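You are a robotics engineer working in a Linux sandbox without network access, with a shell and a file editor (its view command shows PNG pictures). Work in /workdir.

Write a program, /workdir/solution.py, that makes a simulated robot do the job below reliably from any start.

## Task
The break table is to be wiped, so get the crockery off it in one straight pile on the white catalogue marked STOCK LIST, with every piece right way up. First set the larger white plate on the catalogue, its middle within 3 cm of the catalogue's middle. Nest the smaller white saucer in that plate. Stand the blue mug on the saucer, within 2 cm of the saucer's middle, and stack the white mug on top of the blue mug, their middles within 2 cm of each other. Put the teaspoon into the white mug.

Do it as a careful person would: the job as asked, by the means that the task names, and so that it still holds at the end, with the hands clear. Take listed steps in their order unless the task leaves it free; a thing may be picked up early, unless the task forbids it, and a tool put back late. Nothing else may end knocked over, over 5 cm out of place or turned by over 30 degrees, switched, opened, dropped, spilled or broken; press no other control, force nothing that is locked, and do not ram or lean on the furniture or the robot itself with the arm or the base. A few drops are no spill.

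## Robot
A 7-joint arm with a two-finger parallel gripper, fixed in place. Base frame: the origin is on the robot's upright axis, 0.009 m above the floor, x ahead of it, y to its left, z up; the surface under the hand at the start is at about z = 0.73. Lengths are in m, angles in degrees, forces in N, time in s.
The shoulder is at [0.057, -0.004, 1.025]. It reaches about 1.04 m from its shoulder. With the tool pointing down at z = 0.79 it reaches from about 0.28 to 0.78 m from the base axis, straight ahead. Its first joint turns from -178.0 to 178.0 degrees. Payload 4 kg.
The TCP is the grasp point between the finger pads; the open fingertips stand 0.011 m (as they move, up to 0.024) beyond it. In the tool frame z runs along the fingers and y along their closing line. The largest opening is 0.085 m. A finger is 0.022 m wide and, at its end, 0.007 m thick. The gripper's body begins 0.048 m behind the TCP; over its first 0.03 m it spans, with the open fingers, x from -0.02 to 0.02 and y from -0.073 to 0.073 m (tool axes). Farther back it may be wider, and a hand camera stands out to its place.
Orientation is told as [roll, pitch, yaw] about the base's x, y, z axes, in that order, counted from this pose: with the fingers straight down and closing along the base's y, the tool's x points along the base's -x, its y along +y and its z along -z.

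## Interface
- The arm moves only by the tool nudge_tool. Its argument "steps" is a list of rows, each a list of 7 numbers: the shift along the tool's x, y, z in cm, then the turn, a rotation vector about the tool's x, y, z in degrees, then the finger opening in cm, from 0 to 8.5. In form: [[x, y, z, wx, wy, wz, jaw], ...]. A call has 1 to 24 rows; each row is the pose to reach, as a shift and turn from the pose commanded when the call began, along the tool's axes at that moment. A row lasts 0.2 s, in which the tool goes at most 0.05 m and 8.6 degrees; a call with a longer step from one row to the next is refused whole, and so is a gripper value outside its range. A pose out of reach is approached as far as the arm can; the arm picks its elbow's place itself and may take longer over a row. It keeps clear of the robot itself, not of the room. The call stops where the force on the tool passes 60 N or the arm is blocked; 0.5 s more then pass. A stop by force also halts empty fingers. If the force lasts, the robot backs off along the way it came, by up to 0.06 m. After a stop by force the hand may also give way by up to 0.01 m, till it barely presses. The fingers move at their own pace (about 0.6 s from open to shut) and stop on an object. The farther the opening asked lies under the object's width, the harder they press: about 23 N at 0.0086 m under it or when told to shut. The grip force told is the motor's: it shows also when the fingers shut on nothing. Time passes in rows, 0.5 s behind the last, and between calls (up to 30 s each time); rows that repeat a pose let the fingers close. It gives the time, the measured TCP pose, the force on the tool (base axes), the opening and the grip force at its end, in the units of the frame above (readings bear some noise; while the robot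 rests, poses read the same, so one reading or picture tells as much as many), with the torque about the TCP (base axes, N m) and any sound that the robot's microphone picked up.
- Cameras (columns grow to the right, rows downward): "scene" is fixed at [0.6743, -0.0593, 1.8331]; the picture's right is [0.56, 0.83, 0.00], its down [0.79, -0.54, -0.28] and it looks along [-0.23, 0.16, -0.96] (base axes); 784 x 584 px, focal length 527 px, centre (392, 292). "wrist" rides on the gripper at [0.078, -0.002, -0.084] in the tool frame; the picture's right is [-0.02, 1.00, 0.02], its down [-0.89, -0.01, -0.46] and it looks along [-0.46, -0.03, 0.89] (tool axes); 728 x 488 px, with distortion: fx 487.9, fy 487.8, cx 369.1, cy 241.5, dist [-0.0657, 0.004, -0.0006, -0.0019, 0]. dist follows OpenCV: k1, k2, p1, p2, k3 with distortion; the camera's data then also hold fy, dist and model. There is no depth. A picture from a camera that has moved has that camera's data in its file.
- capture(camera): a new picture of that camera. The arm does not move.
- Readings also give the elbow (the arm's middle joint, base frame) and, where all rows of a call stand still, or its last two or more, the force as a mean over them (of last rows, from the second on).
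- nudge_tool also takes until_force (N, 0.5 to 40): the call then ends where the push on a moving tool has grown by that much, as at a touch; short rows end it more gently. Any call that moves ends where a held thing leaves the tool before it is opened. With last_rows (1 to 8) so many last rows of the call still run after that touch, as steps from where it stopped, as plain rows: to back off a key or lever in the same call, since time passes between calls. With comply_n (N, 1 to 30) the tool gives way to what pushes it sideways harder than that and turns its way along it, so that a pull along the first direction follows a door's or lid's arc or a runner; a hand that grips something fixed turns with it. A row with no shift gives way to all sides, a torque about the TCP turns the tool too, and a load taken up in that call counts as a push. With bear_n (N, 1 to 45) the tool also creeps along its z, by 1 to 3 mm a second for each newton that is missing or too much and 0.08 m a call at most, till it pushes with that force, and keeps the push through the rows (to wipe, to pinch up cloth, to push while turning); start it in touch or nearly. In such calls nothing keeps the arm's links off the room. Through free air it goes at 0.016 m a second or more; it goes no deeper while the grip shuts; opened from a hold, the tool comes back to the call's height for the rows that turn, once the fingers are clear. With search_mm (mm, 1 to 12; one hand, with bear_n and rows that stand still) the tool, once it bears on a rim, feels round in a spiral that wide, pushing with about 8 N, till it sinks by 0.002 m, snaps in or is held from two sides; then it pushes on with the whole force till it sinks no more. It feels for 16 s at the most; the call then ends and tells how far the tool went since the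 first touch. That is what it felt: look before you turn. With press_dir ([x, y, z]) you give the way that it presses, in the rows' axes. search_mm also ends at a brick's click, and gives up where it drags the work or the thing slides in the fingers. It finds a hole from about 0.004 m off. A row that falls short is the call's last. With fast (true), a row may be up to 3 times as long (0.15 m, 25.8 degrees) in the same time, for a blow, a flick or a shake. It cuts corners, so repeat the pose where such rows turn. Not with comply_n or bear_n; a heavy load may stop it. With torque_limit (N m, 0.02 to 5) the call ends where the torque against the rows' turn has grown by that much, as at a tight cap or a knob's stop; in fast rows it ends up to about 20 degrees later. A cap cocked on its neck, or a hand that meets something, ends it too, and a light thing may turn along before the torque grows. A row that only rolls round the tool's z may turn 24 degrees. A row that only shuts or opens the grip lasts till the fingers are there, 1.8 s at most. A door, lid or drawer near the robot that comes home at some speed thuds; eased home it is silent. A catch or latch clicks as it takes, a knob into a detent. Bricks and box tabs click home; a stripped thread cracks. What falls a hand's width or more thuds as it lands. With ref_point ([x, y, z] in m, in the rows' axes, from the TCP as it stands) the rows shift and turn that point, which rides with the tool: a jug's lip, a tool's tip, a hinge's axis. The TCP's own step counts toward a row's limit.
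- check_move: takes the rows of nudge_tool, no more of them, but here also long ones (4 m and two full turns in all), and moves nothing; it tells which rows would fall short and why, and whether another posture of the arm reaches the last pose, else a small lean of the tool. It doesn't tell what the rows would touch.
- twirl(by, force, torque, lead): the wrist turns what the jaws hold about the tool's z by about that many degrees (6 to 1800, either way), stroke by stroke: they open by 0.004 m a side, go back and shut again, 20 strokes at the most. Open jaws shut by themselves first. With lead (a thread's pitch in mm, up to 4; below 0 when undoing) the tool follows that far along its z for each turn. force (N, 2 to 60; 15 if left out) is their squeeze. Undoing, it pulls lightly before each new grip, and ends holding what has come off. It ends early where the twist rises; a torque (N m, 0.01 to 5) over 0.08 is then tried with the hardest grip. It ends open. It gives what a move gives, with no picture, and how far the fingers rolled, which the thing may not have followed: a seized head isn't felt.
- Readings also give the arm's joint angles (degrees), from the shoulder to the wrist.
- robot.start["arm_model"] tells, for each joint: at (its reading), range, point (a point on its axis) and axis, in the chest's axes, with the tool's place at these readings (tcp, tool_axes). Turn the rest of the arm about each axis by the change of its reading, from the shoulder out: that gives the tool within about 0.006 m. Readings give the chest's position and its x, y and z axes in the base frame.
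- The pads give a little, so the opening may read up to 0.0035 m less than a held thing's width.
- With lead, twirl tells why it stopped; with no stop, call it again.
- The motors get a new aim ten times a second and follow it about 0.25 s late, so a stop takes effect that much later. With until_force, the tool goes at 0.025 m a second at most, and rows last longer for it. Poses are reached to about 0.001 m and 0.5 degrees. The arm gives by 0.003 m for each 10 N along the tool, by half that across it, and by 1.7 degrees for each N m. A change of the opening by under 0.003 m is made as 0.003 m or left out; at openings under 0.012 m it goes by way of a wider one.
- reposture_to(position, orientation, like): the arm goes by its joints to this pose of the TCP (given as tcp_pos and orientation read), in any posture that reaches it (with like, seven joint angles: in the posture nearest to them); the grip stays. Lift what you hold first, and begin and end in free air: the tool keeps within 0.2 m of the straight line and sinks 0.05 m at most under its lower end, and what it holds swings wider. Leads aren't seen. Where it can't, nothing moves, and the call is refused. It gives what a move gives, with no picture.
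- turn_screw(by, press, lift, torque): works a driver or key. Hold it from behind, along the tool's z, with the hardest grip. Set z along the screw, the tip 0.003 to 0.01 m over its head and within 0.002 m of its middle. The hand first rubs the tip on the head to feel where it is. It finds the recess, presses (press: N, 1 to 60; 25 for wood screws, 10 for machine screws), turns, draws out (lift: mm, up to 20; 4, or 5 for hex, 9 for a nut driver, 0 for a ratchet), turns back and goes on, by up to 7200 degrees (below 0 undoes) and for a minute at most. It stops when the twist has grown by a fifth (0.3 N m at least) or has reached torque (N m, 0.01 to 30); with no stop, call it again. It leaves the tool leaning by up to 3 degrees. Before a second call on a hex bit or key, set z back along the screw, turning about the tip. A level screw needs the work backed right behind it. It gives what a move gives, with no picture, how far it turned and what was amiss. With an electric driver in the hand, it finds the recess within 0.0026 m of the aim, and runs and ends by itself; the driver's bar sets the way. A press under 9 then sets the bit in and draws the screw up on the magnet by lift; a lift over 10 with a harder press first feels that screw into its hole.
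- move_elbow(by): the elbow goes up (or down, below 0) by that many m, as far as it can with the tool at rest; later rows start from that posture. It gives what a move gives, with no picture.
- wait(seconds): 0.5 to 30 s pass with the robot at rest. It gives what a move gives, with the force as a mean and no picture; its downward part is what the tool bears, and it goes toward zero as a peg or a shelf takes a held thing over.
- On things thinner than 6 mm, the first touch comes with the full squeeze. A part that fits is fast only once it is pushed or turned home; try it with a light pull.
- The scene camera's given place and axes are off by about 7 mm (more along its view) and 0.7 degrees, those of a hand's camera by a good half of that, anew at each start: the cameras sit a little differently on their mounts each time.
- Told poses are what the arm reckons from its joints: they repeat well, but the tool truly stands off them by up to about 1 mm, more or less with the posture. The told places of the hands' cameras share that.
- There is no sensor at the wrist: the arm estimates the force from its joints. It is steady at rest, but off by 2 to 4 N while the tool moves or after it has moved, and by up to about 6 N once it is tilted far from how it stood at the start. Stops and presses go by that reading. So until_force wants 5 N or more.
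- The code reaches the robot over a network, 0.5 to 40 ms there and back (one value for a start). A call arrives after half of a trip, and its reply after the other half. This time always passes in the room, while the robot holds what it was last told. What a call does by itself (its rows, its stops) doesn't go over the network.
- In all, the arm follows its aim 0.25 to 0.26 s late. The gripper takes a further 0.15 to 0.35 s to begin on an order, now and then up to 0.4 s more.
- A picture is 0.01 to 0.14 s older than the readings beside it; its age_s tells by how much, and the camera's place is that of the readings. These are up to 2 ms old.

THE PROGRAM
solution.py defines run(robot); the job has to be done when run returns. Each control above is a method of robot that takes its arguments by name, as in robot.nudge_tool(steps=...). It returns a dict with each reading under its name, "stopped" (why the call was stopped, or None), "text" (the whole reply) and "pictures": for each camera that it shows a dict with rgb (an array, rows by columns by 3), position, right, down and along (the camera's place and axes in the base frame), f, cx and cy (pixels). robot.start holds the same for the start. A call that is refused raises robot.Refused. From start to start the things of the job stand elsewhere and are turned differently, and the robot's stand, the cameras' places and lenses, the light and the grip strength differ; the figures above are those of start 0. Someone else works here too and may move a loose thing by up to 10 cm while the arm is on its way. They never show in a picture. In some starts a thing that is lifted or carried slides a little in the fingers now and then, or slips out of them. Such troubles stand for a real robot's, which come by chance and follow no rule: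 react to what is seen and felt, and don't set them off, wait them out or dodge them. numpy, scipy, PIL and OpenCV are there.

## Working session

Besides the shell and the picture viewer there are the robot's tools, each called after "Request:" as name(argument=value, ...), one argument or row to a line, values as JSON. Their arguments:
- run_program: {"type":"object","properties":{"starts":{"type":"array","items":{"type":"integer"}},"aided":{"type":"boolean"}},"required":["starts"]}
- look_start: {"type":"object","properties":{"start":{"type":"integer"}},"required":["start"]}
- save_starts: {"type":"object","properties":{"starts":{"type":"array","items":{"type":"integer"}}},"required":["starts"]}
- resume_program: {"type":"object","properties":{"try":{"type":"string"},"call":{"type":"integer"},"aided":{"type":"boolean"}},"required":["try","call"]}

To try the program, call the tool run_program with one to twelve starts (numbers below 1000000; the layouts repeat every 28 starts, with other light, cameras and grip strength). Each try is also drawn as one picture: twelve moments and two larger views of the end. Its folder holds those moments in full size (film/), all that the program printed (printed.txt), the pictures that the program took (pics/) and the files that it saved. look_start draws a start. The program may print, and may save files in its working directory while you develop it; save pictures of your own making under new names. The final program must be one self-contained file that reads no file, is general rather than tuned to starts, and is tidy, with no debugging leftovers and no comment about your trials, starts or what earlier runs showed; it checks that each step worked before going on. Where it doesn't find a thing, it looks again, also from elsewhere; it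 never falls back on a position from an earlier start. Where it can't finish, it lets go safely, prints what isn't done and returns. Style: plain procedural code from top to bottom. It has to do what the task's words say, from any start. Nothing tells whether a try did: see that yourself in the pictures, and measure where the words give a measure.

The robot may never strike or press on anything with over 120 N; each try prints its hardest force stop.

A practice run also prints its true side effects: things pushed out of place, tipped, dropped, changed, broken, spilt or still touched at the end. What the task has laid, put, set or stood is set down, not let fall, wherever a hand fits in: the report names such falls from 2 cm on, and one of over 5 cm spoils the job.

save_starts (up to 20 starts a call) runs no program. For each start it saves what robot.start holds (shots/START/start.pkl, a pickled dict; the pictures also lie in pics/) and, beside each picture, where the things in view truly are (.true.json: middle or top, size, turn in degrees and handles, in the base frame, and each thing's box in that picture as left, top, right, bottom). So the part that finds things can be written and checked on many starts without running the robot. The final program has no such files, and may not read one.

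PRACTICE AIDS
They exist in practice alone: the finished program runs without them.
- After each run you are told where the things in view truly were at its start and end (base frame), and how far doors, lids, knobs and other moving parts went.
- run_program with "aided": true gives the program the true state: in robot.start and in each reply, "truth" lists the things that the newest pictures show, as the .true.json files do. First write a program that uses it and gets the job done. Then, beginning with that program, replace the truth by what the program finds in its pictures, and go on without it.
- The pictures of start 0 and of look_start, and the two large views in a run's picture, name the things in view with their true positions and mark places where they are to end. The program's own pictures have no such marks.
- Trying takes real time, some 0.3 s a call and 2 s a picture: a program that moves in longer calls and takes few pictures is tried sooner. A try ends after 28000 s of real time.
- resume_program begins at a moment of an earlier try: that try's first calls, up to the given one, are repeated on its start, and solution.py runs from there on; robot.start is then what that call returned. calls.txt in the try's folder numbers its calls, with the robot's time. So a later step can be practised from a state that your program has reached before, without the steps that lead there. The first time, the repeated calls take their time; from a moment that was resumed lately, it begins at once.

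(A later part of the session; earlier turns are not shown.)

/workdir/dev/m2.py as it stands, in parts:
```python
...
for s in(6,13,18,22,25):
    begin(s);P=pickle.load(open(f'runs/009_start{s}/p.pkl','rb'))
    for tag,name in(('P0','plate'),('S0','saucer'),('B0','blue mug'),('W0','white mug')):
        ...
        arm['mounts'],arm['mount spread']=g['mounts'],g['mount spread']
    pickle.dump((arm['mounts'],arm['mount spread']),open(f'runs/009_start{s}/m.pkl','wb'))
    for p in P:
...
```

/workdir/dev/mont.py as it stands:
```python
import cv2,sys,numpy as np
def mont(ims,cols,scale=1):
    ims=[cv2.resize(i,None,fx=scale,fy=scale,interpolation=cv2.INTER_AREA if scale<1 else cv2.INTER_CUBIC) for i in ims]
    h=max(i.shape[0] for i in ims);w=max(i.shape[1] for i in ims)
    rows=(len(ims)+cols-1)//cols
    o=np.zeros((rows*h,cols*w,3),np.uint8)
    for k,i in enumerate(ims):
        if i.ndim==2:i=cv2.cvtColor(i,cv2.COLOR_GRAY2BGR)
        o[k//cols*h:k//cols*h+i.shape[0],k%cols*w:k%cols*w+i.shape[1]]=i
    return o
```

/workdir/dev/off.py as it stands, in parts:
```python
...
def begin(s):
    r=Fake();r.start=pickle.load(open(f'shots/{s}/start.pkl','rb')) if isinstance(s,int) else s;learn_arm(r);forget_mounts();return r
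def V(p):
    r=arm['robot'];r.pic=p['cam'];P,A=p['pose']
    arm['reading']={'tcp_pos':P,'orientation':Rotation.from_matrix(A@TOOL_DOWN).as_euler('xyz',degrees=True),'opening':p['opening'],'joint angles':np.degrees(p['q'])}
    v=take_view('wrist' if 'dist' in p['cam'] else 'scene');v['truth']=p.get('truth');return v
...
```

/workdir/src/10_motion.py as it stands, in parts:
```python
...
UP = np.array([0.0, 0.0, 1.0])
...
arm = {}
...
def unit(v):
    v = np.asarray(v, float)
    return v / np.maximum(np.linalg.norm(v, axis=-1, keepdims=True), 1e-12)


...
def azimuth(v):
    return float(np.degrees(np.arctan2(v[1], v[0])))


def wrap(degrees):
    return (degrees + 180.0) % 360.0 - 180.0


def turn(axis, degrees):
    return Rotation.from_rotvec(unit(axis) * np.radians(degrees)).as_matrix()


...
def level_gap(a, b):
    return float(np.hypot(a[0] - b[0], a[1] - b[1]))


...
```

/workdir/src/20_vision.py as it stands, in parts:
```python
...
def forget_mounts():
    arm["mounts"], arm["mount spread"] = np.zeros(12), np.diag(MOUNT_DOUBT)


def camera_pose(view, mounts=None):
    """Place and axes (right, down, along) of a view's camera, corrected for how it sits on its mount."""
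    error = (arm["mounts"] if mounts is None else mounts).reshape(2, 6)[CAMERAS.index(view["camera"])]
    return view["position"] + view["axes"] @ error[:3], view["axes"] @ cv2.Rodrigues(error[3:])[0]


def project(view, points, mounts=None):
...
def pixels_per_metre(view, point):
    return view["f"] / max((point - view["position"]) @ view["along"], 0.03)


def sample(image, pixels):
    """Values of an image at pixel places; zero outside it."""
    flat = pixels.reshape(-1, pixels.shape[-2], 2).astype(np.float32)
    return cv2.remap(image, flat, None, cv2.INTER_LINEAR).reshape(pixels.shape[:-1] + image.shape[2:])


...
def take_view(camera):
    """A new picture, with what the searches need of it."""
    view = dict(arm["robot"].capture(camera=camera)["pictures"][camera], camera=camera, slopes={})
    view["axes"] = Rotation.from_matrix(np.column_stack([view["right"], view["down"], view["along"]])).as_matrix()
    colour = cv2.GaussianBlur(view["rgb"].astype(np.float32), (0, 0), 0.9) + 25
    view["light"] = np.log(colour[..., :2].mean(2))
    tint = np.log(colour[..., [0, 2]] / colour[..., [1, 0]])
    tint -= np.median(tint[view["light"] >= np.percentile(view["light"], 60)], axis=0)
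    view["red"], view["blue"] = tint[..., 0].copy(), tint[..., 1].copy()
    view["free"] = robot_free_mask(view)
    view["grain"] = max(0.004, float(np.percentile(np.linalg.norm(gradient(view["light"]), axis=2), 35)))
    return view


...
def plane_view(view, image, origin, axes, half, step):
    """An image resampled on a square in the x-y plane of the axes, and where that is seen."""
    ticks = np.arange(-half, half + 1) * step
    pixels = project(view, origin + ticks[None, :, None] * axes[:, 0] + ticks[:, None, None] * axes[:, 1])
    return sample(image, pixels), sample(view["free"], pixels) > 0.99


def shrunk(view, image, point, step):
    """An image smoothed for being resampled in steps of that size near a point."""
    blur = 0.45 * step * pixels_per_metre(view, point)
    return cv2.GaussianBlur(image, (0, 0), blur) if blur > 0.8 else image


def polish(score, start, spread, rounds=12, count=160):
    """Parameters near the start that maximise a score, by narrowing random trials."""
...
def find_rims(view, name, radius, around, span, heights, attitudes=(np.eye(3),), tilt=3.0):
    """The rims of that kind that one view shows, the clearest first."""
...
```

View /tmp/m.png

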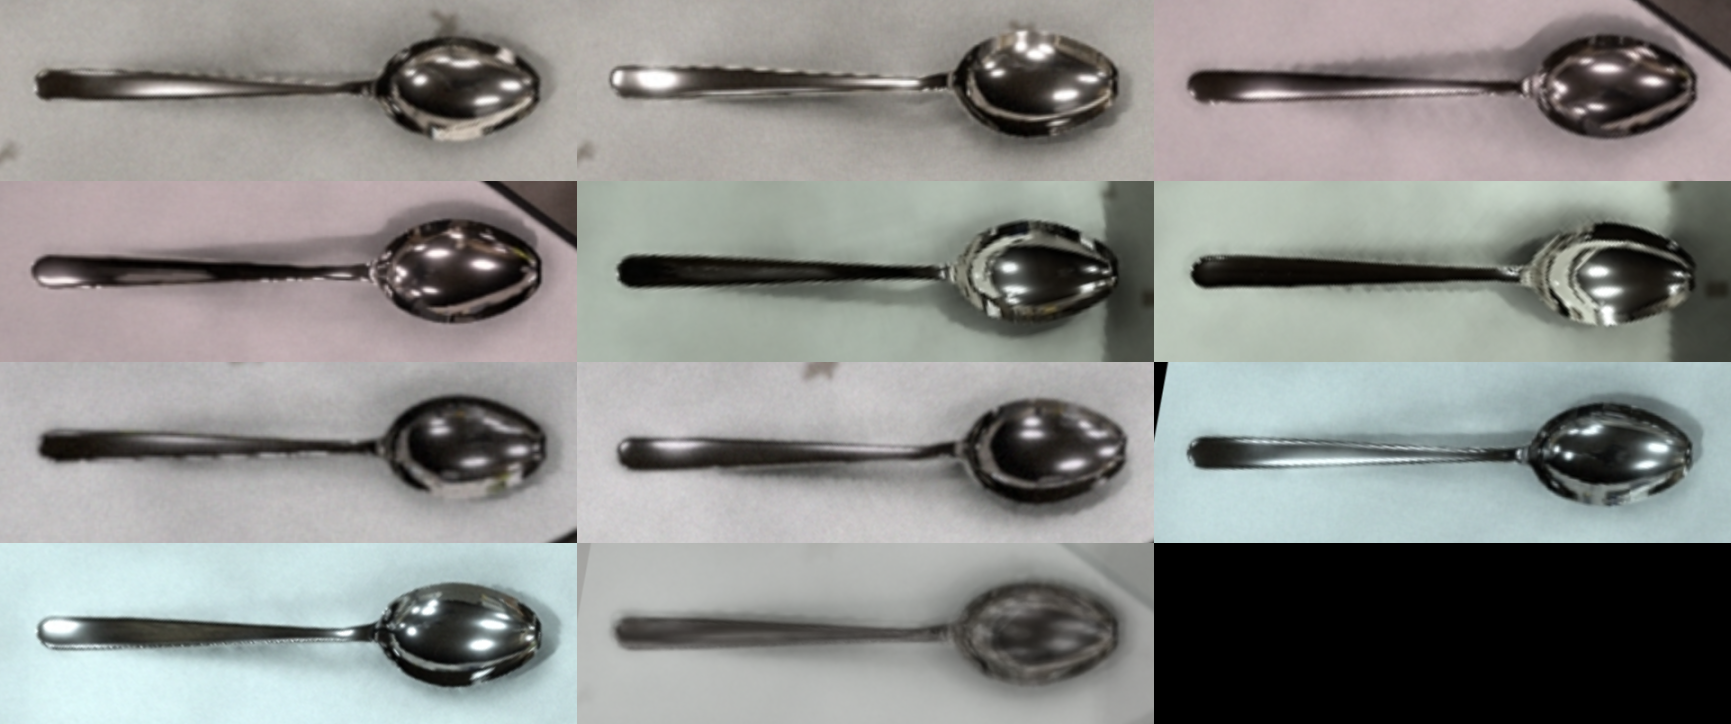

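```bash
cd /workdir; cat > src/25_shapes.py <<'E'


# ---------------------------------------------------------------- dark shapes: the lettering and the spoon

# Shapes are drawn on a grid of millimetres; x runs along the text, or from the spoon's handle to its bowl.
GRID_X, GRID_Y = np.meshgrid(np.arange(-80.0, 81.0), np.arange(-22.0, 23.0))
LETTER_SPANS = [(-68, -55), (-53, -40), (-38, -23), (-20, -7), (-3, 10), (20, 31), (35, 37), (41, 53), (55, 68)]
SPOON_WIDTHS = [(-70, 2.5), (-67, 4.2), (-40, 4.1), (-15, 3.2), (0, 2.3), (21, 2.1), (25, 4.5), (30, 10), (37, 13.3),
                (46, 14.7), (56, 12.8), (64, 9.5), (70, 3)]
SPOON_HEIGHTS = [(-70, 2), (-45, 2), (15, 13), (28, 9), (70, 9)]
SPOON_LENGTH = 0.14


def shape_drawing(name):
    """How much of each grid cell the shape covers."""
    if name == "spoon":
        half_width = np.interp(GRID_X, *np.transpose(SPOON_WIDTHS), left=-1, right=-1)
        return np.clip(half_width - np.abs(GRID_Y) + 0.5, 0, 1).astype(np.float32)
    drawing = np.zeros(GRID_X.shape, np.float32)
    for letter, (left, right) in zip("STOCKLIST", LETTER_SPANS):
        glyph = cv2.putText(np.zeros((160, 160), np.uint8), letter, (25, 125), cv2.FONT_HERSHEY_SIMPLEX, 4, 255, 16)
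        x, y, width, height = cv2.boundingRect(glyph)
        glyph = cv2.resize(glyph[y:y + height, x:x + width], (right - left + 1, 17), interpolation=cv2.INTER_AREA)
        drawing[13:30, 80 + left:81 + right] = glyph[::-1] / 255
    return drawing


def shape_candidates(view, name, around, span, step=0.002):
    """Likely places of a shape that lies level with a place and within a span of it, the best first."""
    half = int((span + 0.09) / step)
    flat, seen = plane_view(view, shrunk(view, view["light"], around, step), around, np.eye(3), half, step)
    flat[~seen] = 0
    ground = cv2.morphologyEx(flat, cv2.MORPH_CLOSE, np.ones((2 * int(0.018 / step) + 1,) * 2, np.uint8))
    ink = np.clip((ground - flat - 0.1) / 0.5, 0, 1) * seen
    ink += np.indices(ink.shape).sum(0) % 2 * np.float32(0.1)
    rows, columns = (2 * int(extent * 0.0005 / step) + 1 for extent in GRID_X.shape)
    cells = np.dstack(np.meshgrid(np.arange(columns) - columns // 2, np.arange(rows) - rows // 2)) * step * 1000
    drawing = cv2.GaussianBlur(shape_drawing(name), (0, 0), 600 * step)
    templates = [sample(drawing, cells / size + [80, 22]) for size in (0.94, 0.98, 1.02, 1.06)[:4]]
    found = []
    for degrees in np.arange(0.0, 360.0, 3.0):
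        spin = cv2.getRotationMatrix2D((half, half), degrees, 1.0)
        turned = cv2.warpAffine(ink, spin, ink.shape)
        for template in templates[1:2] if name == "spoon" else templates:
            _, score, _, spot = cv2.minMaxLoc(cv2.matchTemplate(turned, template, cv2.TM_CCOEFF_NORMED))
            offset = (np.array(spot) + [columns // 2, rows // 2] - half) * step
            axes = turn(UP, degrees)
            found.append(dict(name=name, centre=around + axes[:, :2] @ offset, axes=axes, size=1.0, score=score))
    distinct = []
    for shape in sorted(found, key=lambda entry: -entry["score"]):
        if shape["score"] > 0.4 and all(level_gap(shape["centre"], other["centre"]) > 0.04 for other in distinct):
            distinct.append(shape)
    return distinct[:6]


def fit_shape(views, start, rise=0.0001, pitch=0.01, size=0.02):
    """Fit a shape to some views; rise (m), pitch (degrees) and size (a share) tell how far off the start may be.

    The result's "support" is, per view, how well the picture's darkness goes with the shape.
    """
    drawing = shape_drawing(start["name"])
    near = (cv2.dilate(drawing, np.ones((11, 11), np.uint8)) > 0) & ((GRID_X + 2 * GRID_Y) % 3 == 0)
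    heights = np.interp(GRID_X, *np.transpose(SPOON_HEIGHTS)) * (start["name"] == "spoon")
    points = np.dstack([GRID_X, GRID_Y, heights])[near] / 1000
    ray = start["centre"] - camera_pose(views[0])[0]
    spread = np.array([0.003, 0.003, rise, np.radians(pitch), np.radians(2.0), size])

    def poses(trials):
        centres = start["centre"] + trials[:, :2] @ start["axes"][:, :2].T + trials[:, 2:3] * ray / ray[2]
        axes = start["axes"] @ Rotation.from_rotvec(np.insert(trials[:, 3:5], 0, 0, axis=1)).as_matrix()
        return centres, axes, start["size"] * (1 + trials[:, 5])

    def likeness(trials):
        centres, axes, sizes = poses(trials)
        placed = centres[:, None] + sizes[:, None, None] * points @ axes.transpose(0, 2, 1)
        scores = []
        for view, dark in zip(views, darks):
            pixels = project(view, placed)
            shown = sample(view["free"], pixels) + 1e-6
            count = shown.sum(1, keepdims=True)
            seen, drawn = ((a - (a * shown).sum(1, keepdims=True) / count) * shown
                           for a in (sample(dark, pixels), wanted))
            scores.append((seen * drawn).sum(1) * np.minimum(1, 1.5 * shown.mean(1))
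                          / np.sqrt(((seen ** 2).sum(1) + 0.003 * count[:, 0]) * ((drawn ** 2).sum(1) + 1)))
        return np.array(scores)

    best = np.zeros(6)
    for blur, narrowing in ((2.0, 1.0), (0.7, 0.3)):
        darks = [darkness(view, start, blur) for view in views]
        wanted = cv2.GaussianBlur(drawing, (0, 0), blur)[near]
        best = polish(lambda trials: likeness(trials).mean(0) - 0.001 * ((trials / spread) ** 2).sum(1),
                      best, spread * narrowing, 6, 120)
    centre, axes, size = (value[0] for value in poses(best[None]))
    return dict(start, centre=centre, axes=axes, size=size, support=likeness(best[None])[:, 0])


def darkness(view, shape, blur):
    """How much darker than its surroundings the picture is (0 to 1), blurred by some mm at the shape's distance."""
    zoom = pixels_per_metre(view, shape["centre"])
    light = view["light"]
    if shape["name"] == "spoon":
        glint = cv2.getStructuringElement(cv2.MORPH_ELLIPSE, (2 * int(0.003 * zoom) + 1,) * 2)
        light = cv2.morphologyEx(light, cv2.MORPH_OPEN, glint)
    ground = cv2.morphologyEx(light, cv2.MORPH_CLOSE, np.ones((2 * int(0.018 * zoom) + 1,) * 2, np.uint8))
    return cv2.GaussianBlur(np.clip((ground - light - 0.1) / 0.5, 0, 1), (0, 0), blur * zoom / 1000)


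def find_shapes(view, name, around, span):
    """The shapes of that kind that one view shows, the clearest first."""
    fits = [fit_shape([view], shape, size=0.04) for shape in shape_candidates(view, name, around, span)]
    return sorted(fits, key=lambda shape: -shape["support"][0])
E
cat > dev/t2.py <<'E'
exec(open('dev/off.py').read())
for s in range(int(sys.argv[1]),40,2):
    r=begin(s);r.pic=r.start['pictures']['scene'];v=take_view('scene')
    T={t['name']:t for f in glob.glob(f'shots/{s}/pics/*true.json') for t in json.load(open(f))['things']}
    out=f'{s:2d}'
    for name,k,i in(('catalogue','stock catalogue',1),('spoon','teaspoon',0)):
        if k not in T:out+=' | no truth';continue
        t=T[k];t0=time.time();F=find_shapes(v,name,np.array([.6,.05,t['foot_top_z'][i]]),.6)
        out+=' | '+' '.join('%s%.2f/%.2f'%('*' if level_gap(f['centre'],t['centre'])<.04 and abs(wrap(azimuth(f['axes'][:,0])-t['yaw']))<8 else ' ',f['score'],f['support'][0]) for f in F[:2])+' %.1fs'%(time.time()-t0)
    for name,k in(('plate','side plate'),('saucer','saucer')):
        t0=time.time();F=find_rims(v,name,CROCKERY[name]['radius'],np.array([.6,.05,.85]),.75,(.77,.9));t=T[k]
        out+=' | '+' '.join('%s%.2f'%('*' if level_gap(f['centre'],t['centre'])<.05 else ' ',f['support'][0]) for f in F[:2])+' %.1fs'%(time.time()-t0)
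    print(out,flush=True)
E
export OMP_NUM_THREADS=1 OPENBLAS_NUM_THREADS=1; python3 dev/t2.py 0 > /tmp/a & python3 dev/t2.py 1 > /tmp/b; wait; cat /tmp/a /tmp/b
```

```text
 0 |  1.00/0.05  1.00/0.00 4.3s |  1.00/0.31  1.00/0.00 1.7s | *1.00 *1.00 0.2s | *1.00 *1.00 0.2s
 2 |  1.00/0.00  1.00/0.00 4.1s |  1.00/0.00  1.00/-0.00 1.6s | *1.00 *0.63 0.2s | *1.00 *1.00 0.2s
 4 |  1.00/0.07  1.00/0.05 4.0s |  1.00/0.25  1.00/0.00 1.7s | *1.00  0.59 0.2s | *1.00 *1.00 0.2s
 6 |  1.00/0.11  1.00/0.07 3.7s |  1.00/0.31  1.00/0.15 1.5s | *1.00 *1.00 0.2s | *1.00 *1.00 0.2s
 8 |  1.00/0.01  1.00/0.00 3.5s |  1.00/0.19  1.00/0.00 1.5s | *1.00 *1.00 0.2s | *1.00 *1.00 0.2s
10 |  1.00/0.11  1.00/0.10 3.6s |  1.00/0.53  1.00/0.00 1.5s | *1.00 *0.62 0.2s | *1.00 *1.00 0.2s
12 |  1.00/0.22  1.00/0.12 3.5s |  1.00/0.32  1.00/0.30 1.5s | *1.00  0.69 0.2s | *1.00 *1.00 0.2s
14 |  1.00/0.13  1.00/0.10 3.6s |  1.00/0.41  1.00/0.30 1.5s | *1.00  0.68 0.2s | *1.00 *1.00 0.2s
16 |  1.00/0.08  1.00/0.00 3.5s |  1.00/0.02  1.00/0.01 1.5s | *1.00  0.63 0.2s | *1.00 *1.00 0.2s
18 |  1.00/0.00  1.00/0.00 3.5s |  1.00/0.00  1.00/0.00 1.5s | *1.00 *1.00 0.2s | *1.00 *1.00 0.2s
20 |  1.00/0.10  1.00/0.07 3.5s |  1.00/0.38  1.00/0.08 1.5s | *1.00 *1.00 0.2s | *1.00 *1.00 0.2s
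22 |  1.00/0.00  1.00/0.00 3.5s |  1.00/0.00  1.00/0.00 1.5s | *1.00 0.2s | *1.00 *1.00 0.2s
24 |  1.00/0.00  1.00/0.00 3.5s |  1.00/0.00  1.00/0.00 1.5s | *1.00 *1.00 0.2s | *1.00 *1.00 0.2s
26 |  1.00/0.05  1.00/0.04 3.5s |  1.00/0.00  1.00/0.00 1.5s | *1.00 *1.00 0.2s | *1.00 *1.00 0.2s
28 |  1.00/0.00  1.00/0.00 3.5s |  1.00/0.41  1.00/0.00 1.5s | *1.00 *1.00 0.2s | *1.00 *1.00 0.2s
30 |  1.00/0.06  1.00/0.06 3.6s |  1.00/0.12  1.00/0.12 1.5s | *1.00 0.2s | *1.00 *1.00 0.2s
32 |  1.00/0.00  1.00/0.00 3.5s |  1.00/0.00  1.00/0.00 1.5s | *1.00 *0.56 0.2s | *1.00  0.73 0.2s
34 |  1.00/0.06  1.00/0.03 3.6s |  1.00/0.00  1.00/0.00 1.5s | *1.00 0.2s | *1.00 *1.00 0.2s
36 |  1.00/0.08  1.00/0.03 3.5s |  1.00/0.23  1.00/0.00 1.5s | *1.00 0.2s | *1.00 *1.00 0.2s
38 |  1.00/0.09  1.00/0.06 3.5s |  1.00/0.07  1.00/0.00 1.5s | *1.00 *1.00 0.2s | *1.00 *1.00 0.2s
 1 |  1.00/0.10  1.00/0.08 4.3s |  1.00/0.03  1.00/0.00 1.7s | *1.00 *0.59 0.2s | *1.00 *1.00 0.3s
 3 |  1.00/0.10  1.00/0.08 4.1s |  1.00/0.00  1.00/0.00 1.7s | *1.00  0.59 0.2s | *1.00 *1.00 0.2s
 5 |  1.00/0.09  1.00/0.00 4.1s |  1.00/0.07  1.00/0.03 1.7s | *1.00 *1.00 0.2s | *1.00 *1.00 0.3s
 7 |  1.00/0.10  1.00/0.07 3.8s |  1.00/0.18  1.00/0.13 1.5s | *1.00 *1.00 0.2s | *1.00 *1.00 0.2s
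 9 |  1.00/0.18  1.00/0.10 3.5s |  1.00/0.23  1.00/0.09 1.5s | *1.00  0.61 0.2s | *1.00 *1.00 0.2s
11 |  1.00/0.10  1.00/0.09 3.5s |  1.00/0.44  1.00/0.42 1.5s | *1.00 *1.00 0.2s | *1.00 *1.00 0.2s
13 |  1.00/0.09  1.00/0.05 3.5s |  1.00/0.25  1.00/0.24 1.5s | *1.00 *0.68 0.2s | *1.00 *1.00 0.2s
15 |  1.00/0.17  1.00/0.15 3.5s |  1.00/0.13  1.00/0.05 1.5s | *1.00 *1.00 0.2s | *1.00 *1.00 0.2s
17 |  1.00/0.10  1.00/0.05 3.5s |  1.00/0.04  1.00/0.03 1.5s | *1.00 *1.00 0.2s | *1.00 *1.00 0.2s
19 |  1.00/0.00  1.00/0.00 3.6s |  1.00/0.05  1.00/0.03 1.5s | *1.00 *1.00 0.2s | *1.00 *1.00 0.2s
21 |  1.00/0.12  1.00/0.09 3.6s |  1.00/0.01  1.00/0.00 1.5s | *1.00  0.58 0.2s | *1.00 *1.00 0.2s
23 |  1.00/0.14  1.00/0.06 3.6s |  1.00/0.00  1.00/-0.00 1.5s | *1.00  0.66 0.2s | *1.00 *1.00 0.2s
25 |  1.00/0.11  1.00/0.00 3.5s |  1.00/0.18  1.00/0.17 1.5s | *1.00  0.70 0.2s | *1.00 *1.00 0.2s
27 |  1.00/0.00  1.00/0.00 3.5s |  1.00/0.00  1.00/0.00 1.5s | *1.00 *0.63 0.2s | *1.00 *1.00 0.2s
29 |  1.00/0.00  1.00/0.00 3.6s |  1.00/0.00  1.00/0.00 1.5s | *1.00 *1.00 0.2s | *1.00 *1.00 0.2s
31 |  1.00/0.12  1.00/0.12 3.5s |  1.00/0.13  1.00/0.00 1.5s | *1.00 *1.00 0.2s | *1.00 *1.00 0.2s
33 |  1.00/0.11  1.00/0.08 3.5s |  1.00/0.24  1.00/0.06 1.5s | *1.00 *1.00 0.2s | *1.00 *1.00 0.2s
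35 |  1.00/0.00  1.00/0.00 3.5s |  1.00/0.14  1.00/0.03 1.5s | *1.00  0.62 0.2s | *1.00 *1.00 0.2s
37 |  1.00/0.11  1.00/0.01 3.6s |  1.00/0.37  1.00/0.19 1.5s | *1.00 0.2s | *1.00 *1.00 0.2s
39 |  1.00/0.02  1.00/0.01 3.5s |  1.00/0.01  1.00/0.00 1.5s | *1.00  0.56 0.2s | *1.00 *1.00 0.2s
```

```bash
cd /workdir; python3 - <<'E'
s=open('src/25_shapes.py').read()
a=s.index("    flat[~seen] = 0");b=s.index("    distinct = []")
s=s[:a]+'''    ink = darker_than_ground(flat * seen, 1 / step) * seen
    window = tuple(2 * int(extent * 0.0005 / step) + 1 for extent in GRID_X.shape[::-1])
    cells = np.dstack(np.meshgrid(*(np.arange(count) - count // 2 for count in window))) * step * 1000
    template = sample(cv2.GaussianBlur(shape_drawing(name), (0, 0), 700 * step), cells + [80, 22])
    template = unit((template - template.mean()).ravel()).reshape(template.shape).astype(np.float32)
    found = []
    for degrees in np.arange(0.0, 360.0, 3.0):
        turned = cv2.warpAffine(ink, cv2.getRotationMatrix2D((half, half), degrees, 1.0), ink.shape)
        variance = cv2.blur(turned ** 2, window) - cv2.blur(turned, window) ** 2 + 0.003
        _, score, _, spot = cv2.minMaxLoc(cv2.filter2D(turned, -1, template) / np.sqrt(variance * template.size))
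        axes = turn(UP, degrees)
        centre = around + axes[:, :2] @ (np.array(spot) - half) * step
        found.append(dict(name=name, centre=centre, axes=axes, size=1.0, score=score))
'''+s[b:]
s=s.replace('''    ground = cv2.morphologyEx(light, cv2.MORPH_CLOSE, np.ones((2 * int(0.018 * zoom) + 1,) * 2, np.uint8))
    return cv2.GaussianBlur(np.clip((ground - light - 0.1) / 0.5, 0, 1), (0, 0), blur * zoom / 1000)
''','''    return cv2.GaussianBlur(darker_than_ground(light, zoom), (0, 0), blur * zoom / 1000)
''')
s=s.replace('''def shape_candidates(''','''def darker_than_ground(light, zoom):
    """How much darker than their surroundings (0 to 1) narrow things are, in an image of zoom pixels per metre."""
    ground = cv2.morphologyEx(light, cv2.MORPH_CLOSE, np.ones((2 * int(0.018 * zoom) + 1,) * 2, np.uint8))
    return np.clip((ground - light - 0.1) / 0.5, 0, 1)


def shape_candidates(''')
s=s.replace('"""How much darker than its surroundings the picture is (0 to 1), blurred by some mm at the shape\'s distance."""','"""The dark marks in a picture, without glints on metal, blurred by some mm at the shape\'s distance."""')
open('src/25_shapes.py','w').write(s)
E
export OMP_NUM_THREADS=1 OPENBLAS_NUM_THREADS=1; python3 dev/t2.py 0 > /tmp/a & python3 dev/t2.py 1 > /tmp/b; wait; paste <(cut -c1-62 /tmp/a) <(cut -c1-62 /tmp/b)
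```

```text
 0 | *0.81/0.84  0.63/0.46 3.5s | *0.92/0.89  0.74/0.70 3.2s |	 1 | *0.75/0.81  0.62/0.45 3.4s | *0.81/0.77  0.73/0.77 3.3s |
 2 | *0.82/0.86  0.58/0.42 3.4s | *0.93/0.92  0.70/0.63 3.4s |	 3 | *0.77/0.84  0.61/0.43 3.3s | *0.83/0.94  0.72/0.66 3.4s |
 4 | *0.80/0.92  0.58/0.43 4.0s | *0.83/0.81  0.78/0.61 3.1s |	 5 | *0.81/0.90  0.63/0.43 3.4s | *0.79/0.75  0.69/0.55 3.2s |
 6 | *0.72/0.77  0.67/0.48 3.2s | *0.90/0.87  0.79/0.68 3.2s |	 7 | *0.74/0.82  0.64/0.48 3.3s | *0.90/0.91  0.70/0.64 3.2s |
 8 | *0.80/0.91  0.60/0.45 3.3s | *0.92/0.94  0.71/0.66 3.2s |	 9 | *0.76/0.83  0.56/0.43 3.3s | *0.90/0.91  0.75/0.67 3.2s |
10 | *0.90/0.91  0.63/0.43 3.0s | *0.81/0.78  0.70/0.73 3.0s |	11 | *0.83/0.87  0.62/0.42 2.9s |  0.70/0.66  0.70/0.59 2.9s |
12 | *0.78/0.89  0.68/0.47 3.3s | *0.70/0.71  0.69/0.65 3.2s |	13 | *0.68/0.75  0.68/0.45 3.3s | *0.86/0.80  0.74/0.66 3.3s |
14 | *0.78/0.87  0.65/0.48 3.1s | *0.91/0.87  0.76/0.72 2.9s |	15 | *0.76/0.80  0.70/0.48 3.2s | *0.91/0.91  0.74/0.67 3.0s |
16 | *0.80/0.88  0.56/0.45 3.2s | *0.83/0.89  0.77/0.67 3.1s |	17 | *0.64/0.71  0.61/0.45 3.1s | *0.89/0.88  0.70/0.71 3.1s |
18 | *0.81/0.94  0.57/0.40 3.3s | *0.70/0.69  0.69/0.68 3.1s |	19 | *0.76/0.84  0.60/0.46 3.3s | *0.90/0.90  0.72/0.59 3.2s |
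20 | *0.67/0.74  0.60/0.49 3.1s | *0.86/0.82  0.69/0.62 3.2s |	21 | *0.81/0.86  0.62/0.44 3.2s | *0.94/0.95  0.71/0.65 3.2s |
22 | *0.76/0.91  0.61/0.46 3.0s | *0.95/0.96  0.76/0.72 3.0s |	23 | *0.73/0.80  0.64/0.47 2.8s | *0.89/0.88  0.72/0.64 2.9s |
24 | *0.79/0.89  0.59/0.44 3.2s | *0.92/0.91  0.73/0.69 3.0s |	25 | *0.68/0.78  0.63/0.44 3.2s | *0.79/0.76  0.78/0.72 2.9s |
26 | *0.74/0.82  0.63/0.44 3.2s |  0.69/0.66  0.72/0.66 3.2s |	27 | *0.71/0.81  0.63/0.43 3.1s | *0.76/0.70  0.74/0.67 3.1s |
28 |  0.67/0.49  0.64/0.47 3.0s | *0.83/0.79  0.69/0.58 2.8s |	29 | *0.83/0.89  0.63/0.42 2.9s | *0.90/0.90  0.68/0.64 2.8s |
30 | *0.69/0.76  0.65/0.46 3.3s | *0.80/0.79  0.73/0.68 3.4s |	31 | *0.66/0.75  0.65/0.44 3.0s | *0.87/0.73  0.71/0.65 3.2s |
32 | *0.62/0.70  0.59/0.41 3.1s | *0.77/0.72  0.74/0.67 3.1s |	33 | *0.77/0.84  0.58/0.43 3.2s | *0.85/0.91  0.69/0.63 3.1s |
34 | *0.73/0.84  0.59/0.41 3.6s | *0.94/0.92  0.73/0.65 3.6s |	35 | *0.82/0.93  0.64/0.45 3.3s | *0.82/0.82  0.74/0.73 3.5s |
36 | *0.84/0.92  0.60/0.43 3.4s | *0.86/0.82  0.68/0.69 3.1s |	37 | *0.78/0.87  0.60/0.45 3.5s | *0.91/0.93  0.69/0.64 3.1s |
38 | *0.65/0.71  0.70/0.48 3.1s | *0.81/0.77  0.79/0.68 3.1s |	39 | *0.68/0.74  0.61/0.43 3.1s |  0.80/0.66  0.77/0.66 3.1s |
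```

```bash
cd /workdir; cat > dev/t3.py <<'E'
exec(open('dev/off.py').read())
ims=[];tp=[]
for s in(6,13,18,22,25):
    begin(s);P=pickle.load(open(f'runs/009_start{s}/p.pkl','rb'));arm['mounts'],arm['mount spread']=pickle.load(open(f'runs/009_start{s}/m.pkl','rb'))
    for tag,name,k,i in(('C0','catalogue','stock',1),('T0','spoon','spoon',0)):
        vs=[V(p) for p in P if p['tag']==tag];t=[t for t in vs[0]['truth'] if k in t['name']][0];c=np.r_[t['centre'][:2],t['foot_top_z'][i]]
        F=find_shapes(vs[0],name,c+[.03,.02,.012],.15);t0=time.time()
        g=fit_shape(vs,F[0],rise=.015,pitch=.5,size=.04)
        print(s,name,[round(f['support'][0],2) for f in F[:3]],'err',((g['centre']-c)@g['axes']*1e3).round(1),'yaw %.1f'%wrap(azimuth(g['axes'][:,0])-t['yaw']),'size %.3f %.3f'%(g['size'],t['size'][0]/(.3 if i else .14)),g['support'],'%.1f'%(time.time()-t0))
    for p in P:
        if p['tag'] in('P0','S0','P1','B0','W0','S1','T0'):
            v=V(p)
            if v['camera']=='scene':continue
            e,A=camera_pose(v);a=e+A[:,2]*(c[2]-e[2])/A[2,2]
            for f in find_shapes(v,'spoon',a,.25)[:2]:
                if level_gap(f['centre'],c)<.03:tp.append(round(f['support'][0],2));continue
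                if f['support'][0]>.6:
                    im=plane_view(v,v['rgb'],f['centre'],f['axes'],90,.001)[0][50:130,:,::-1].copy();cv2.putText(im,'%.2f'%f['support'][0],(2,14),0,.5,(0,0,255));ims.append((f['support'][0],im))
print(sorted(map(float,tp)))
ims.sort(key=lambda a:-a[0]);cv2.imwrite('/tmp/m.png',mont([i[1] for i in ims[:32]],8))
E
python3 dev/t3.py 2>&1 | sed 's/np.float64//g'
```

```text
6 catalogue [np.float32(0.96), np.float32(0.38), np.float32(0.36)] err [0.4 0.7 3.3] yaw -0.5 size 1.019 1.017 [0.76 0.76] 0.3
6 spoon [np.float32(0.92), np.float32(0.69), np.float32(0.5)] err [-0.1 -1.  -0.5] yaw 0.4 size 1.034 1.014 [0.92 0.8 ] 0.2
13 catalogue [np.float32(0.96), np.float32(0.38), np.float32(0.28)] err [-0.3  0.7  2.1] yaw -0.1 size 1.027 1.017 [0.96 0.95] 0.2
13 spoon [np.float32(0.89), np.float32(0.7), np.float32(0.63)] err [-0.7 -1.1 -2.4] yaw 0.1 size 1.037 1.014 [0.87 0.91] 0.3
18 catalogue [np.float32(0.96), np.float32(0.35), np.float32(0.33)] err [-0.7  0.8  0.8] yaw -0.7 size 0.972 0.973 [0.96 0.95] 0.2
18 spoon [np.float32(0.86), np.float32(0.6), np.float32(0.54)] err [-0.4  0.9 -2.3] yaw 0.3 size 0.992 0.971 [0.85 0.79] 0.2
22 catalogue [np.float32(0.95), np.float32(0.27)] err [-2.1  1.2  1.2] yaw -0.6 size 0.985 0.977 [0.95 0.95] 0.2
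22 spoon [np.float32(0.95), np.float32(0.65), np.float32(0.57)] err [ 2.  -1.4 -6.7] yaw 0.2 size 1.016 0.971 [0.94 0.86] 0.2
25 catalogue [np.float32(0.96), np.float32(0.38), np.float32(0.34)] err [0.3 1.3 2.3] yaw -0.3 size 1.023 1.023 [0.95 0.95] 0.2
25 spoon [np.float32(0.91), np.float32(0.6), np.float32(0.58)] err [-0.1 -0.3 -2.5] yaw 0.2 size 1.049 1.021 [0.9  0.93] 0.2
[0.7400000095367432, 0.7599999904632568, 0.7699999809265137, 0.7900000214576721, 0.8199999928474426, 0.8199999928474426, 0.8600000143051147, 0.8700000047683716, 0.8899999856948853, 0.9100000262260437, 0.9100000262260437, 0.9200000166893005, 0.9300000071525574, 0.9399999976158142, 0.9399999976158142]
```

View /tmp/m.png

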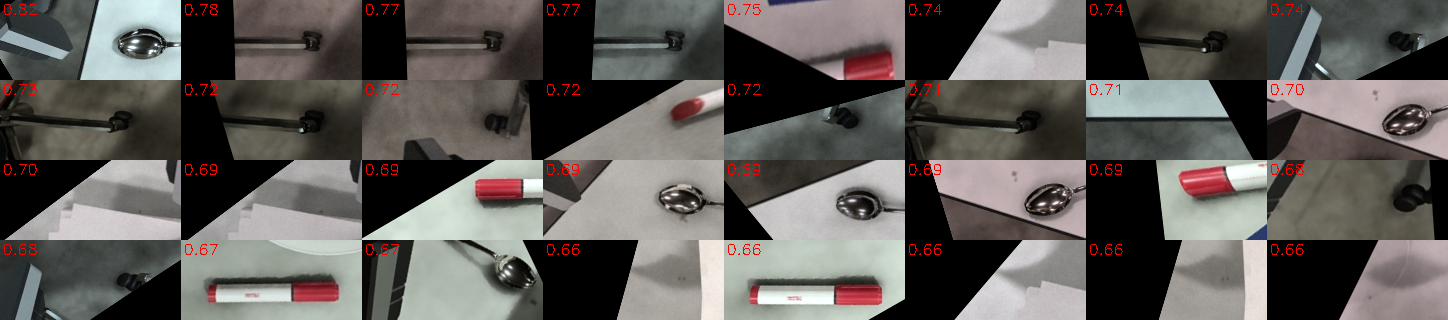

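```bash
cd /workdir; python3 - <<'E'
s=open('src/25_shapes.py').read()
a=s.index("        scores = []");b=s.index("    centre, axes, size = (")
s=s[:a]+'''        scores = []
        for view, dark in zip(views, darks):
            pixels = project(view, placed)
            seen, shown = sample(dark, pixels), sample(view["free"], pixels) + 1e-6
            parts = [correlation(seen[:, part], wanted[part], shown[:, part]) for part in (rear, ~rear)]
            scores.append(0.7 * np.minimum(*parts) + 0.3 * np.maximum(*parts))
        return np.array(scores)

    best, rear = np.zeros(6), points[:, 0] < 0.016
    for blur, narrowing in ((3.0, 1.0), (1.5, 0.5), (0.7, 0.2)):
        darks = [darkness(view, start, blur) for view in views]
        wanted = cv2.GaussianBlur(drawing, (0, 0), blur)[near]
        best = polish(lambda trials: likeness(trials).mean(0) - 0.001 * ((trials / spread) ** 2).sum(1),
                      best, spread * narrowing, 6, 120)
'''+s[b:]
s=s.replace('''def fit_shape(''','''def correlation(a, b, weights):
    """Weighted correlation along the last axis; less where a is flat or much of the weight is missing."""
    count = weights.sum(-1, keepdims=True)
    a, b = ((values - (values * weights).sum(-1, keepdims=True) / count) * weights for values in (a, b))
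    scale = np.sqrt(((a * a).sum(-1) + 0.002 * count[..., 0]) * ((b * b).sum(-1) + 0.1))
    return (a * b).sum(-1) / scale * np.minimum(1, 1.5 * weights.mean(-1))


def fit_shape(''')
s=s.replace('''    ink = darker_than_ground(flat * seen, 1 / step) * seen
''','''    ink = darker_than_ground(flat * seen, 1 / step) * plane_view(view, view["grey"], around, np.eye(3), half, step)[0]
''')
s=s.replace("darker_than_ground(light, zoom), (0, 0)","darker_than_ground(light, zoom) * view[\"grey\"], (0, 0)")
s=s.replace('''* plane_view(view, view["grey"], around, np.eye(3), half, step)[0]
''','''* seen
    ink *= plane_view(view, view["grey"], around, np.eye(3), half, step)[0]
''')
s=s.replace('''    template = unit((template - template.mean())''','''    template -= 0.8 * cv2.GaussianBlur(template, (0, 0), 0.008 / step)
    template = unit((template - template.mean())''')
open('src/25_shapes.py','w').write(s)
s=open('src/20_vision.py').read()
s=s.replace('''    view["free"] = robot''','''    view["grey"] = ((view["red"] < 0.4) & (view["blue"] < 0.3)).astype(np.float32)
    view["free"] = robot''')
open('src/20_vision.py','w').write(s)
E
sed -i 's/round(f\[.support.\]\[0\],2)/round(float(f["support"][0]),2)/g' dev/t3.py
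export OMP_NUM_THREADS=1 OPENBLAS_NUM_THREADS=1;python3 dev/t3.py;  python3 dev/t2.py 0 > /tmp/a & python3 dev/t2.py 1 > /tmp/b; wait; paste <(cut -c1-62 /tmp/a) <(cut -c1-62 /tmp/b) | sed 's/ [0-9.]*s |//g; s/0\././g'
```

```text
6 catalogue [0.96] err [0.4 0.7 3.3] yaw -0.6 size 1.020 1.017 [0.76 0.75] 0.5
6 spoon [0.92, 0.54, 0.53] err [ 0.1 -1.1 -0.3] yaw 0.3 size 1.028 1.014 [0.91 0.76] 0.4
13 catalogue [0.97] err [-0.3  0.7  2. ] yaw -0.1 size 1.027 1.017 [0.97 0.96] 0.3
13 spoon [0.89, 0.51, 0.5] err [-0.6 -1.2 -3.5] yaw -0.0 size 1.036 1.014 [0.86 0.89] 0.5
18 catalogue [0.97] err [-0.7  0.8  0.8] yaw -0.6 size 0.973 0.973 [0.96 0.96] 0.4
18 spoon [0.86, 0.58, 0.53] err [-0.9  0.9 -3.1] yaw 0.3 size 1.004 0.971 [0.85 0.76] 0.3
22 catalogue [0.96] err [-2.1  1.2  1.2] yaw -0.6 size 0.984 0.977 [0.96 0.96] 0.4
22 spoon [0.95, 0.48, 0.35] err [ 2.2 -1.5 -7. ] yaw 0.1 size 1.009 0.971 [0.94 0.84] 0.4
25 catalogue [0.96] err [0.3 1.3 2.2] yaw -0.2 size 1.023 1.023 [0.96 0.96] 0.3
25 spoon [0.89, 0.51, 0.49] err [ 0.4 -0.2 -1.7] yaw 0.2 size 1.037 1.021 [0.88 0.92] 0.4
[0.53, 0.67, 0.73, 0.75, 0.76, 0.78, 0.86, 0.86, 0.89, 0.89, 0.9, 0.92, 0.92, 0.93, 0.94]
 0 | *.78/.87  .47/.46 *.83/.88  .64/.64	 1 | *.72/.83  .45/.45  .60/.65 *.67/.62
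 2 | *.78/.88  .47/.43 *.86/.91  .66/.64	 3 | *.72/.85  .41/.42 *.72/.90  .60/.65
 4 | *.76/.93  .43/.41 *.71/.78  .62/.60	 5 | *.79/.92  .47/.43 *.65/.68  .67/.59
 6 | *.69/.80  .47/.47 *.81/.86  .68/.72	 7 | *.69/.84  .51/.47 *.85/.91  .69/.65
 8 | *.77/.92  .42/.43 *.86/.94  .62/.60	 9 | *.72/.86  .43/.42 *.81/.87  .61/.62
10 | *.89/.93  .48/.42 *.70/.76  .63/.70	11 | *.80/.89  .48/.41  .57/.62  .61/.56
12 | *.75/.90  .53/.46 *.62/.70  .70/.62	13 | *.65/.79  .52/.46 *.77/.80  .61/.69
14 | *.76/.88  .43/.45 *.81/.86  .65/.69	15 | *.73/.82  .54/.47 *.82/.89  .63/.68
16 | *.76/.90  .43/.44 *.74/.89  .65/.61	17 | *.62/.75  .47/.45 *.79/.88  .63/.65
18 | *.77/.95  .41/.37  .58/.72  .70/.63	19 | *.73/.86  .45/.46 *.82/.90  .65/.62
20 | *.64/.77  .45/.49 *.80/.82  .64/.60	21 | *.77/.87  .46/.45 *.87/.95  .65/.62
22 | *.72/.92  .50/.44 *.87/.96  .70/.73	23 | *.70/.83  .44/.42 *.82/.88  .62/.62
24 | *.77/.91  .47/.43 *.84/.90  .66/.56	25 | *.65/.81  .47/.43  .69/.75 *.67/.69
26 | *.72/.85  .41/.43  .65/.62  .62/.59	27 | *.67/.83  .47/.43 *.68/.68  .66/.62
28 |  .52/.50  .44/.46 *.69/.79  .59/.56	29 | *.80/.91  .47/.42 *.81/.88  .57/.62
30 | *.67/.79  .50/.45 *.65/.75  .63/.65	31 | *.62/.78  .48/.44 *.82/.68  .66/.59
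32 | *.58/.74  .43/.37  .64/.62  .63/.62	33 | *.73/.86  .43/.44 *.77/.92  .68/.62
34 | *.71/.87  .43/.40 *.86/.92  .69/.63	35 | *.79/.93  .49/.45 *.74/.82  .66/.77
36 | *.81/.93  .48/.42 *.76/.81  .67/.62	37 | *.76/.89  .46/.45 *.85/.93  .62/.72
38 | *.63/.75  .54/.45 *.71/.71  .72/.69	39 | *.65/.78  .45/.43  .69/.69  .64/.64
```

```bash
cd /workdir; for d in 007_start10 009_start25 006_start7; do echo == $d; grep -A22 '^table' runs/$d/printed.txt | cut -c1-150 | head -24; done; python3 - <<'E'
import pickle,json,glob,numpy as np
o=[]
for s in range(40):
    st=pickle.load(open(f'shots/{s}/start.pkl','rb'));T={t['name']:t for f in glob.glob(f'shots/{s}/pics/*true.json') for t in json.load(open(f))['things']}
    o.append([*st['tcp_pos'],st['tcp_pos'][2]-T['teaspoon']['foot_top_z'][0],*T['teaspoon']['centre'][:2]])
print(np.min(o,0),np.max(o,0))
E
```

```text
== 007_start10
table 139.0 [0.4725, -0.1134, 0.7532] F [-0.7, -3.5, 2.0] o 0.0296 0.0 True 
  # table touch 0.0232
backoff 139.7 [0.4722, -0.1136, 0.7541] F [-0.5, -3.3, 1.1] o 0.0296 0.0 False 
shut 141.6 [0.4722, -0.1137, 0.7545] F [-0.5, -3.4, 2.1] o 0.009 23.3 False 
    spoon [0.47, -0.075, 0.737] 93.0 tilt 7 [0.728, 0.745]
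  ! 143.3 after shut teaspoon world [-0.02  -0.008  0.   ] hand [0.009 0.021 0.038] yaw 93.0 112.0 tilt 7 2
  ! STOP after shut stopped in row 7: the held thing left the tool; the commanded pose is now the measured one
lift 143.3 [0.4725, -0.1125, 0.7923] F [0.0, -0.5, -2.1] o 0.0 19.3 True 
    spoon [0.45, -0.083, 0.737] 112.0 tilt 2 [0.729, 0.744]
  # spoon 2 0.0
over 152.6 [0.7433, 0.3359, 1.1602] F [2.0, -1.5, 0.9] o 0.0 19.0 False 
    spoon [0.45, -0.083, 0.737] 112.0 tilt 5 [0.728, 0.745]
in 158.2 [0.7346, 0.3309, 1.0301] F [2.7, 0.8, 2.1] o 0.0 19.5 False 
touch 162.8 [0.7349, 0.331, 1.0099] F [2.4, 0.0, 2.0] o 0.0 19.2 False 
    spoon [0.45, -0.083, 0.737] 112.0 tilt 5 [0.728, 0.745]
    spoon [0.45, -0.083, 0.737] 112.0 tilt 5 [0.728, 0.745]
    spoon [0.45, -0.083, 0.737] 112.0 tilt 5 [0.728, 0.745]
  # spoon [-0.284 -0.414 -0.255] 5
                                                                                                                                                      
== 009_start25
table 231.5 [0.5564, -0.1312, 0.7858] F [0.1, 1.1, 2.2] o 0.0297 0.0 True 
  # table touch 0.022800000000000042
backoff 232.2 [0.5565, -0.131, 0.7871] F [0.7, 1.5, 1.5] o 0.0297 0.0 False 
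shut 234.0 [0.5565, -0.131, 0.7871] F [0.8, 1.4, 1.6] o 0.0085 23.2 False 
    spoon [0.53, -0.121, 0.77] 161.0 tilt 0 [0.763, 0.777]
lift 235.9 [0.5565, -0.1312, 0.8263] F [0.4, 1.5, -0.3] o 0.0085 22.4 False 
    spoon [0.53, -0.121, 0.809] 161.0 tilt 0 [0.802, 0.816]
  # spoon 0 0.0085
  ! 237.6 after lift teaspoon world [ 0.009  0.003 -0.039] hand [ 0.007 -0.006  0.156] yaw 161.0 154.0 tilt 0 18
  ! STOP after lift stopped in row 5: the held thing left the tool; the commanded pose is now the measured one
over 241.6 [0.7448, 0.2748, 1.1976] F [0.3, 3.3, 3.5] o 0.0 18.9 False 
    spoon [0.539, -0.118, 0.77] 154.0 tilt 18 [0.758, 0.782]
in 247.2 [0.7356, 0.271, 1.0673] F [0.9, 3.1, 4.1] o 0.0 18.7 False 
touch 251.7 [0.7359, 0.2708, 1.0542] F [1.3, 2.9, 6.2] o 0.0 18.7 True 
    spoon [0.539, -0.118, 0.77] 154.0 tilt 18 [0.758, 0.782]
    spoon [0.539, -0.118, 0.77] 154.0 tilt 18 [0.758, 0.782]
    spoon [0.539, -0.118, 0.77] 154.0 tilt 18 [0.758, 0.782]
  # spoon [-0.185 -0.384 -0.269] 18
                                                                                                                                                      
== 006_start7
table 142.9 [0.5661, -0.1944, 0.7392] F [-1.0, 0.6, 1.3] o 0.0295 0.0 True 
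  # table touch 0.0232
backoff 143.6 [0.5662, -0.1943, 0.7426] F [-1.1, 0.9, -0.6] o 0.0295 0.0 False 
shut 145.3 [0.5662, -0.1943, 0.7425] F [-1.0, 0.8, -0.7] o 0.0077 37.8 False 
    spoon [0.556, -0.234, 0.723] -104.0 tilt 0 [0.716, 0.73]
lift 147.5 [0.5662, -0.1955, 0.7789] F [-1.4, -0.3, -1.9] o 0.0077 38.5 False 
    spoon [0.556, -0.234, 0.759] -105.0 tilt 0 [0.752, 0.766]
  # spoon 0 0.0077
  ! 149.3 after lift teaspoon world [ 0.     0.004 -0.036] hand [ 0.005 -0.002  0.204] yaw -105.0 -103.0 tilt 0 5
  ! STOP after lift stopped in row 7: the held thing left the tool; the commanded pose is now the measured one
over 155.1 [0.7307, 0.0549, 1.1375] F [1.2, 0.8, -0.6] o 0.0 31.3 False 
    spoon [0.556, -0.23, 0.723] -103.0 tilt 5 [0.714, 0.731]
  ! 160.7 after over marker pen world [-0.047  0.693  0.   ] hand [-0.21  -0.621 -0.052] yaw -21.0 -38.0 tilt 0 0
in 160.7 [0.7206, 0.0539, 1.007] F [-0.4, 1.1, 1.3] o 0.0 31.0 False 
touch 165.3 [0.7206, 0.0543, 0.9873] F [0.4, 1.0, 0.1] o 0.0 31.2 False 
    spoon [0.556, -0.23, 0.723] -103.0 tilt 5 [0.714, 0.731]
    spoon [0.556, -0.23, 0.723] -103.0 tilt 5 [0.714, 0.731]
    spoon [0.556, -0.23, 0.723] -103.0 tilt 5 [0.714, 0.731]
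  # spoon [-0.164 -0.284 -0.246] 5
                                                                                                                                                      
[ 0.1523 -0.3385  1.0545  0.3314  0.392  -0.43  ] [0.4932 0.4084 1.1701 0.421  0.704  0.238 ]
```

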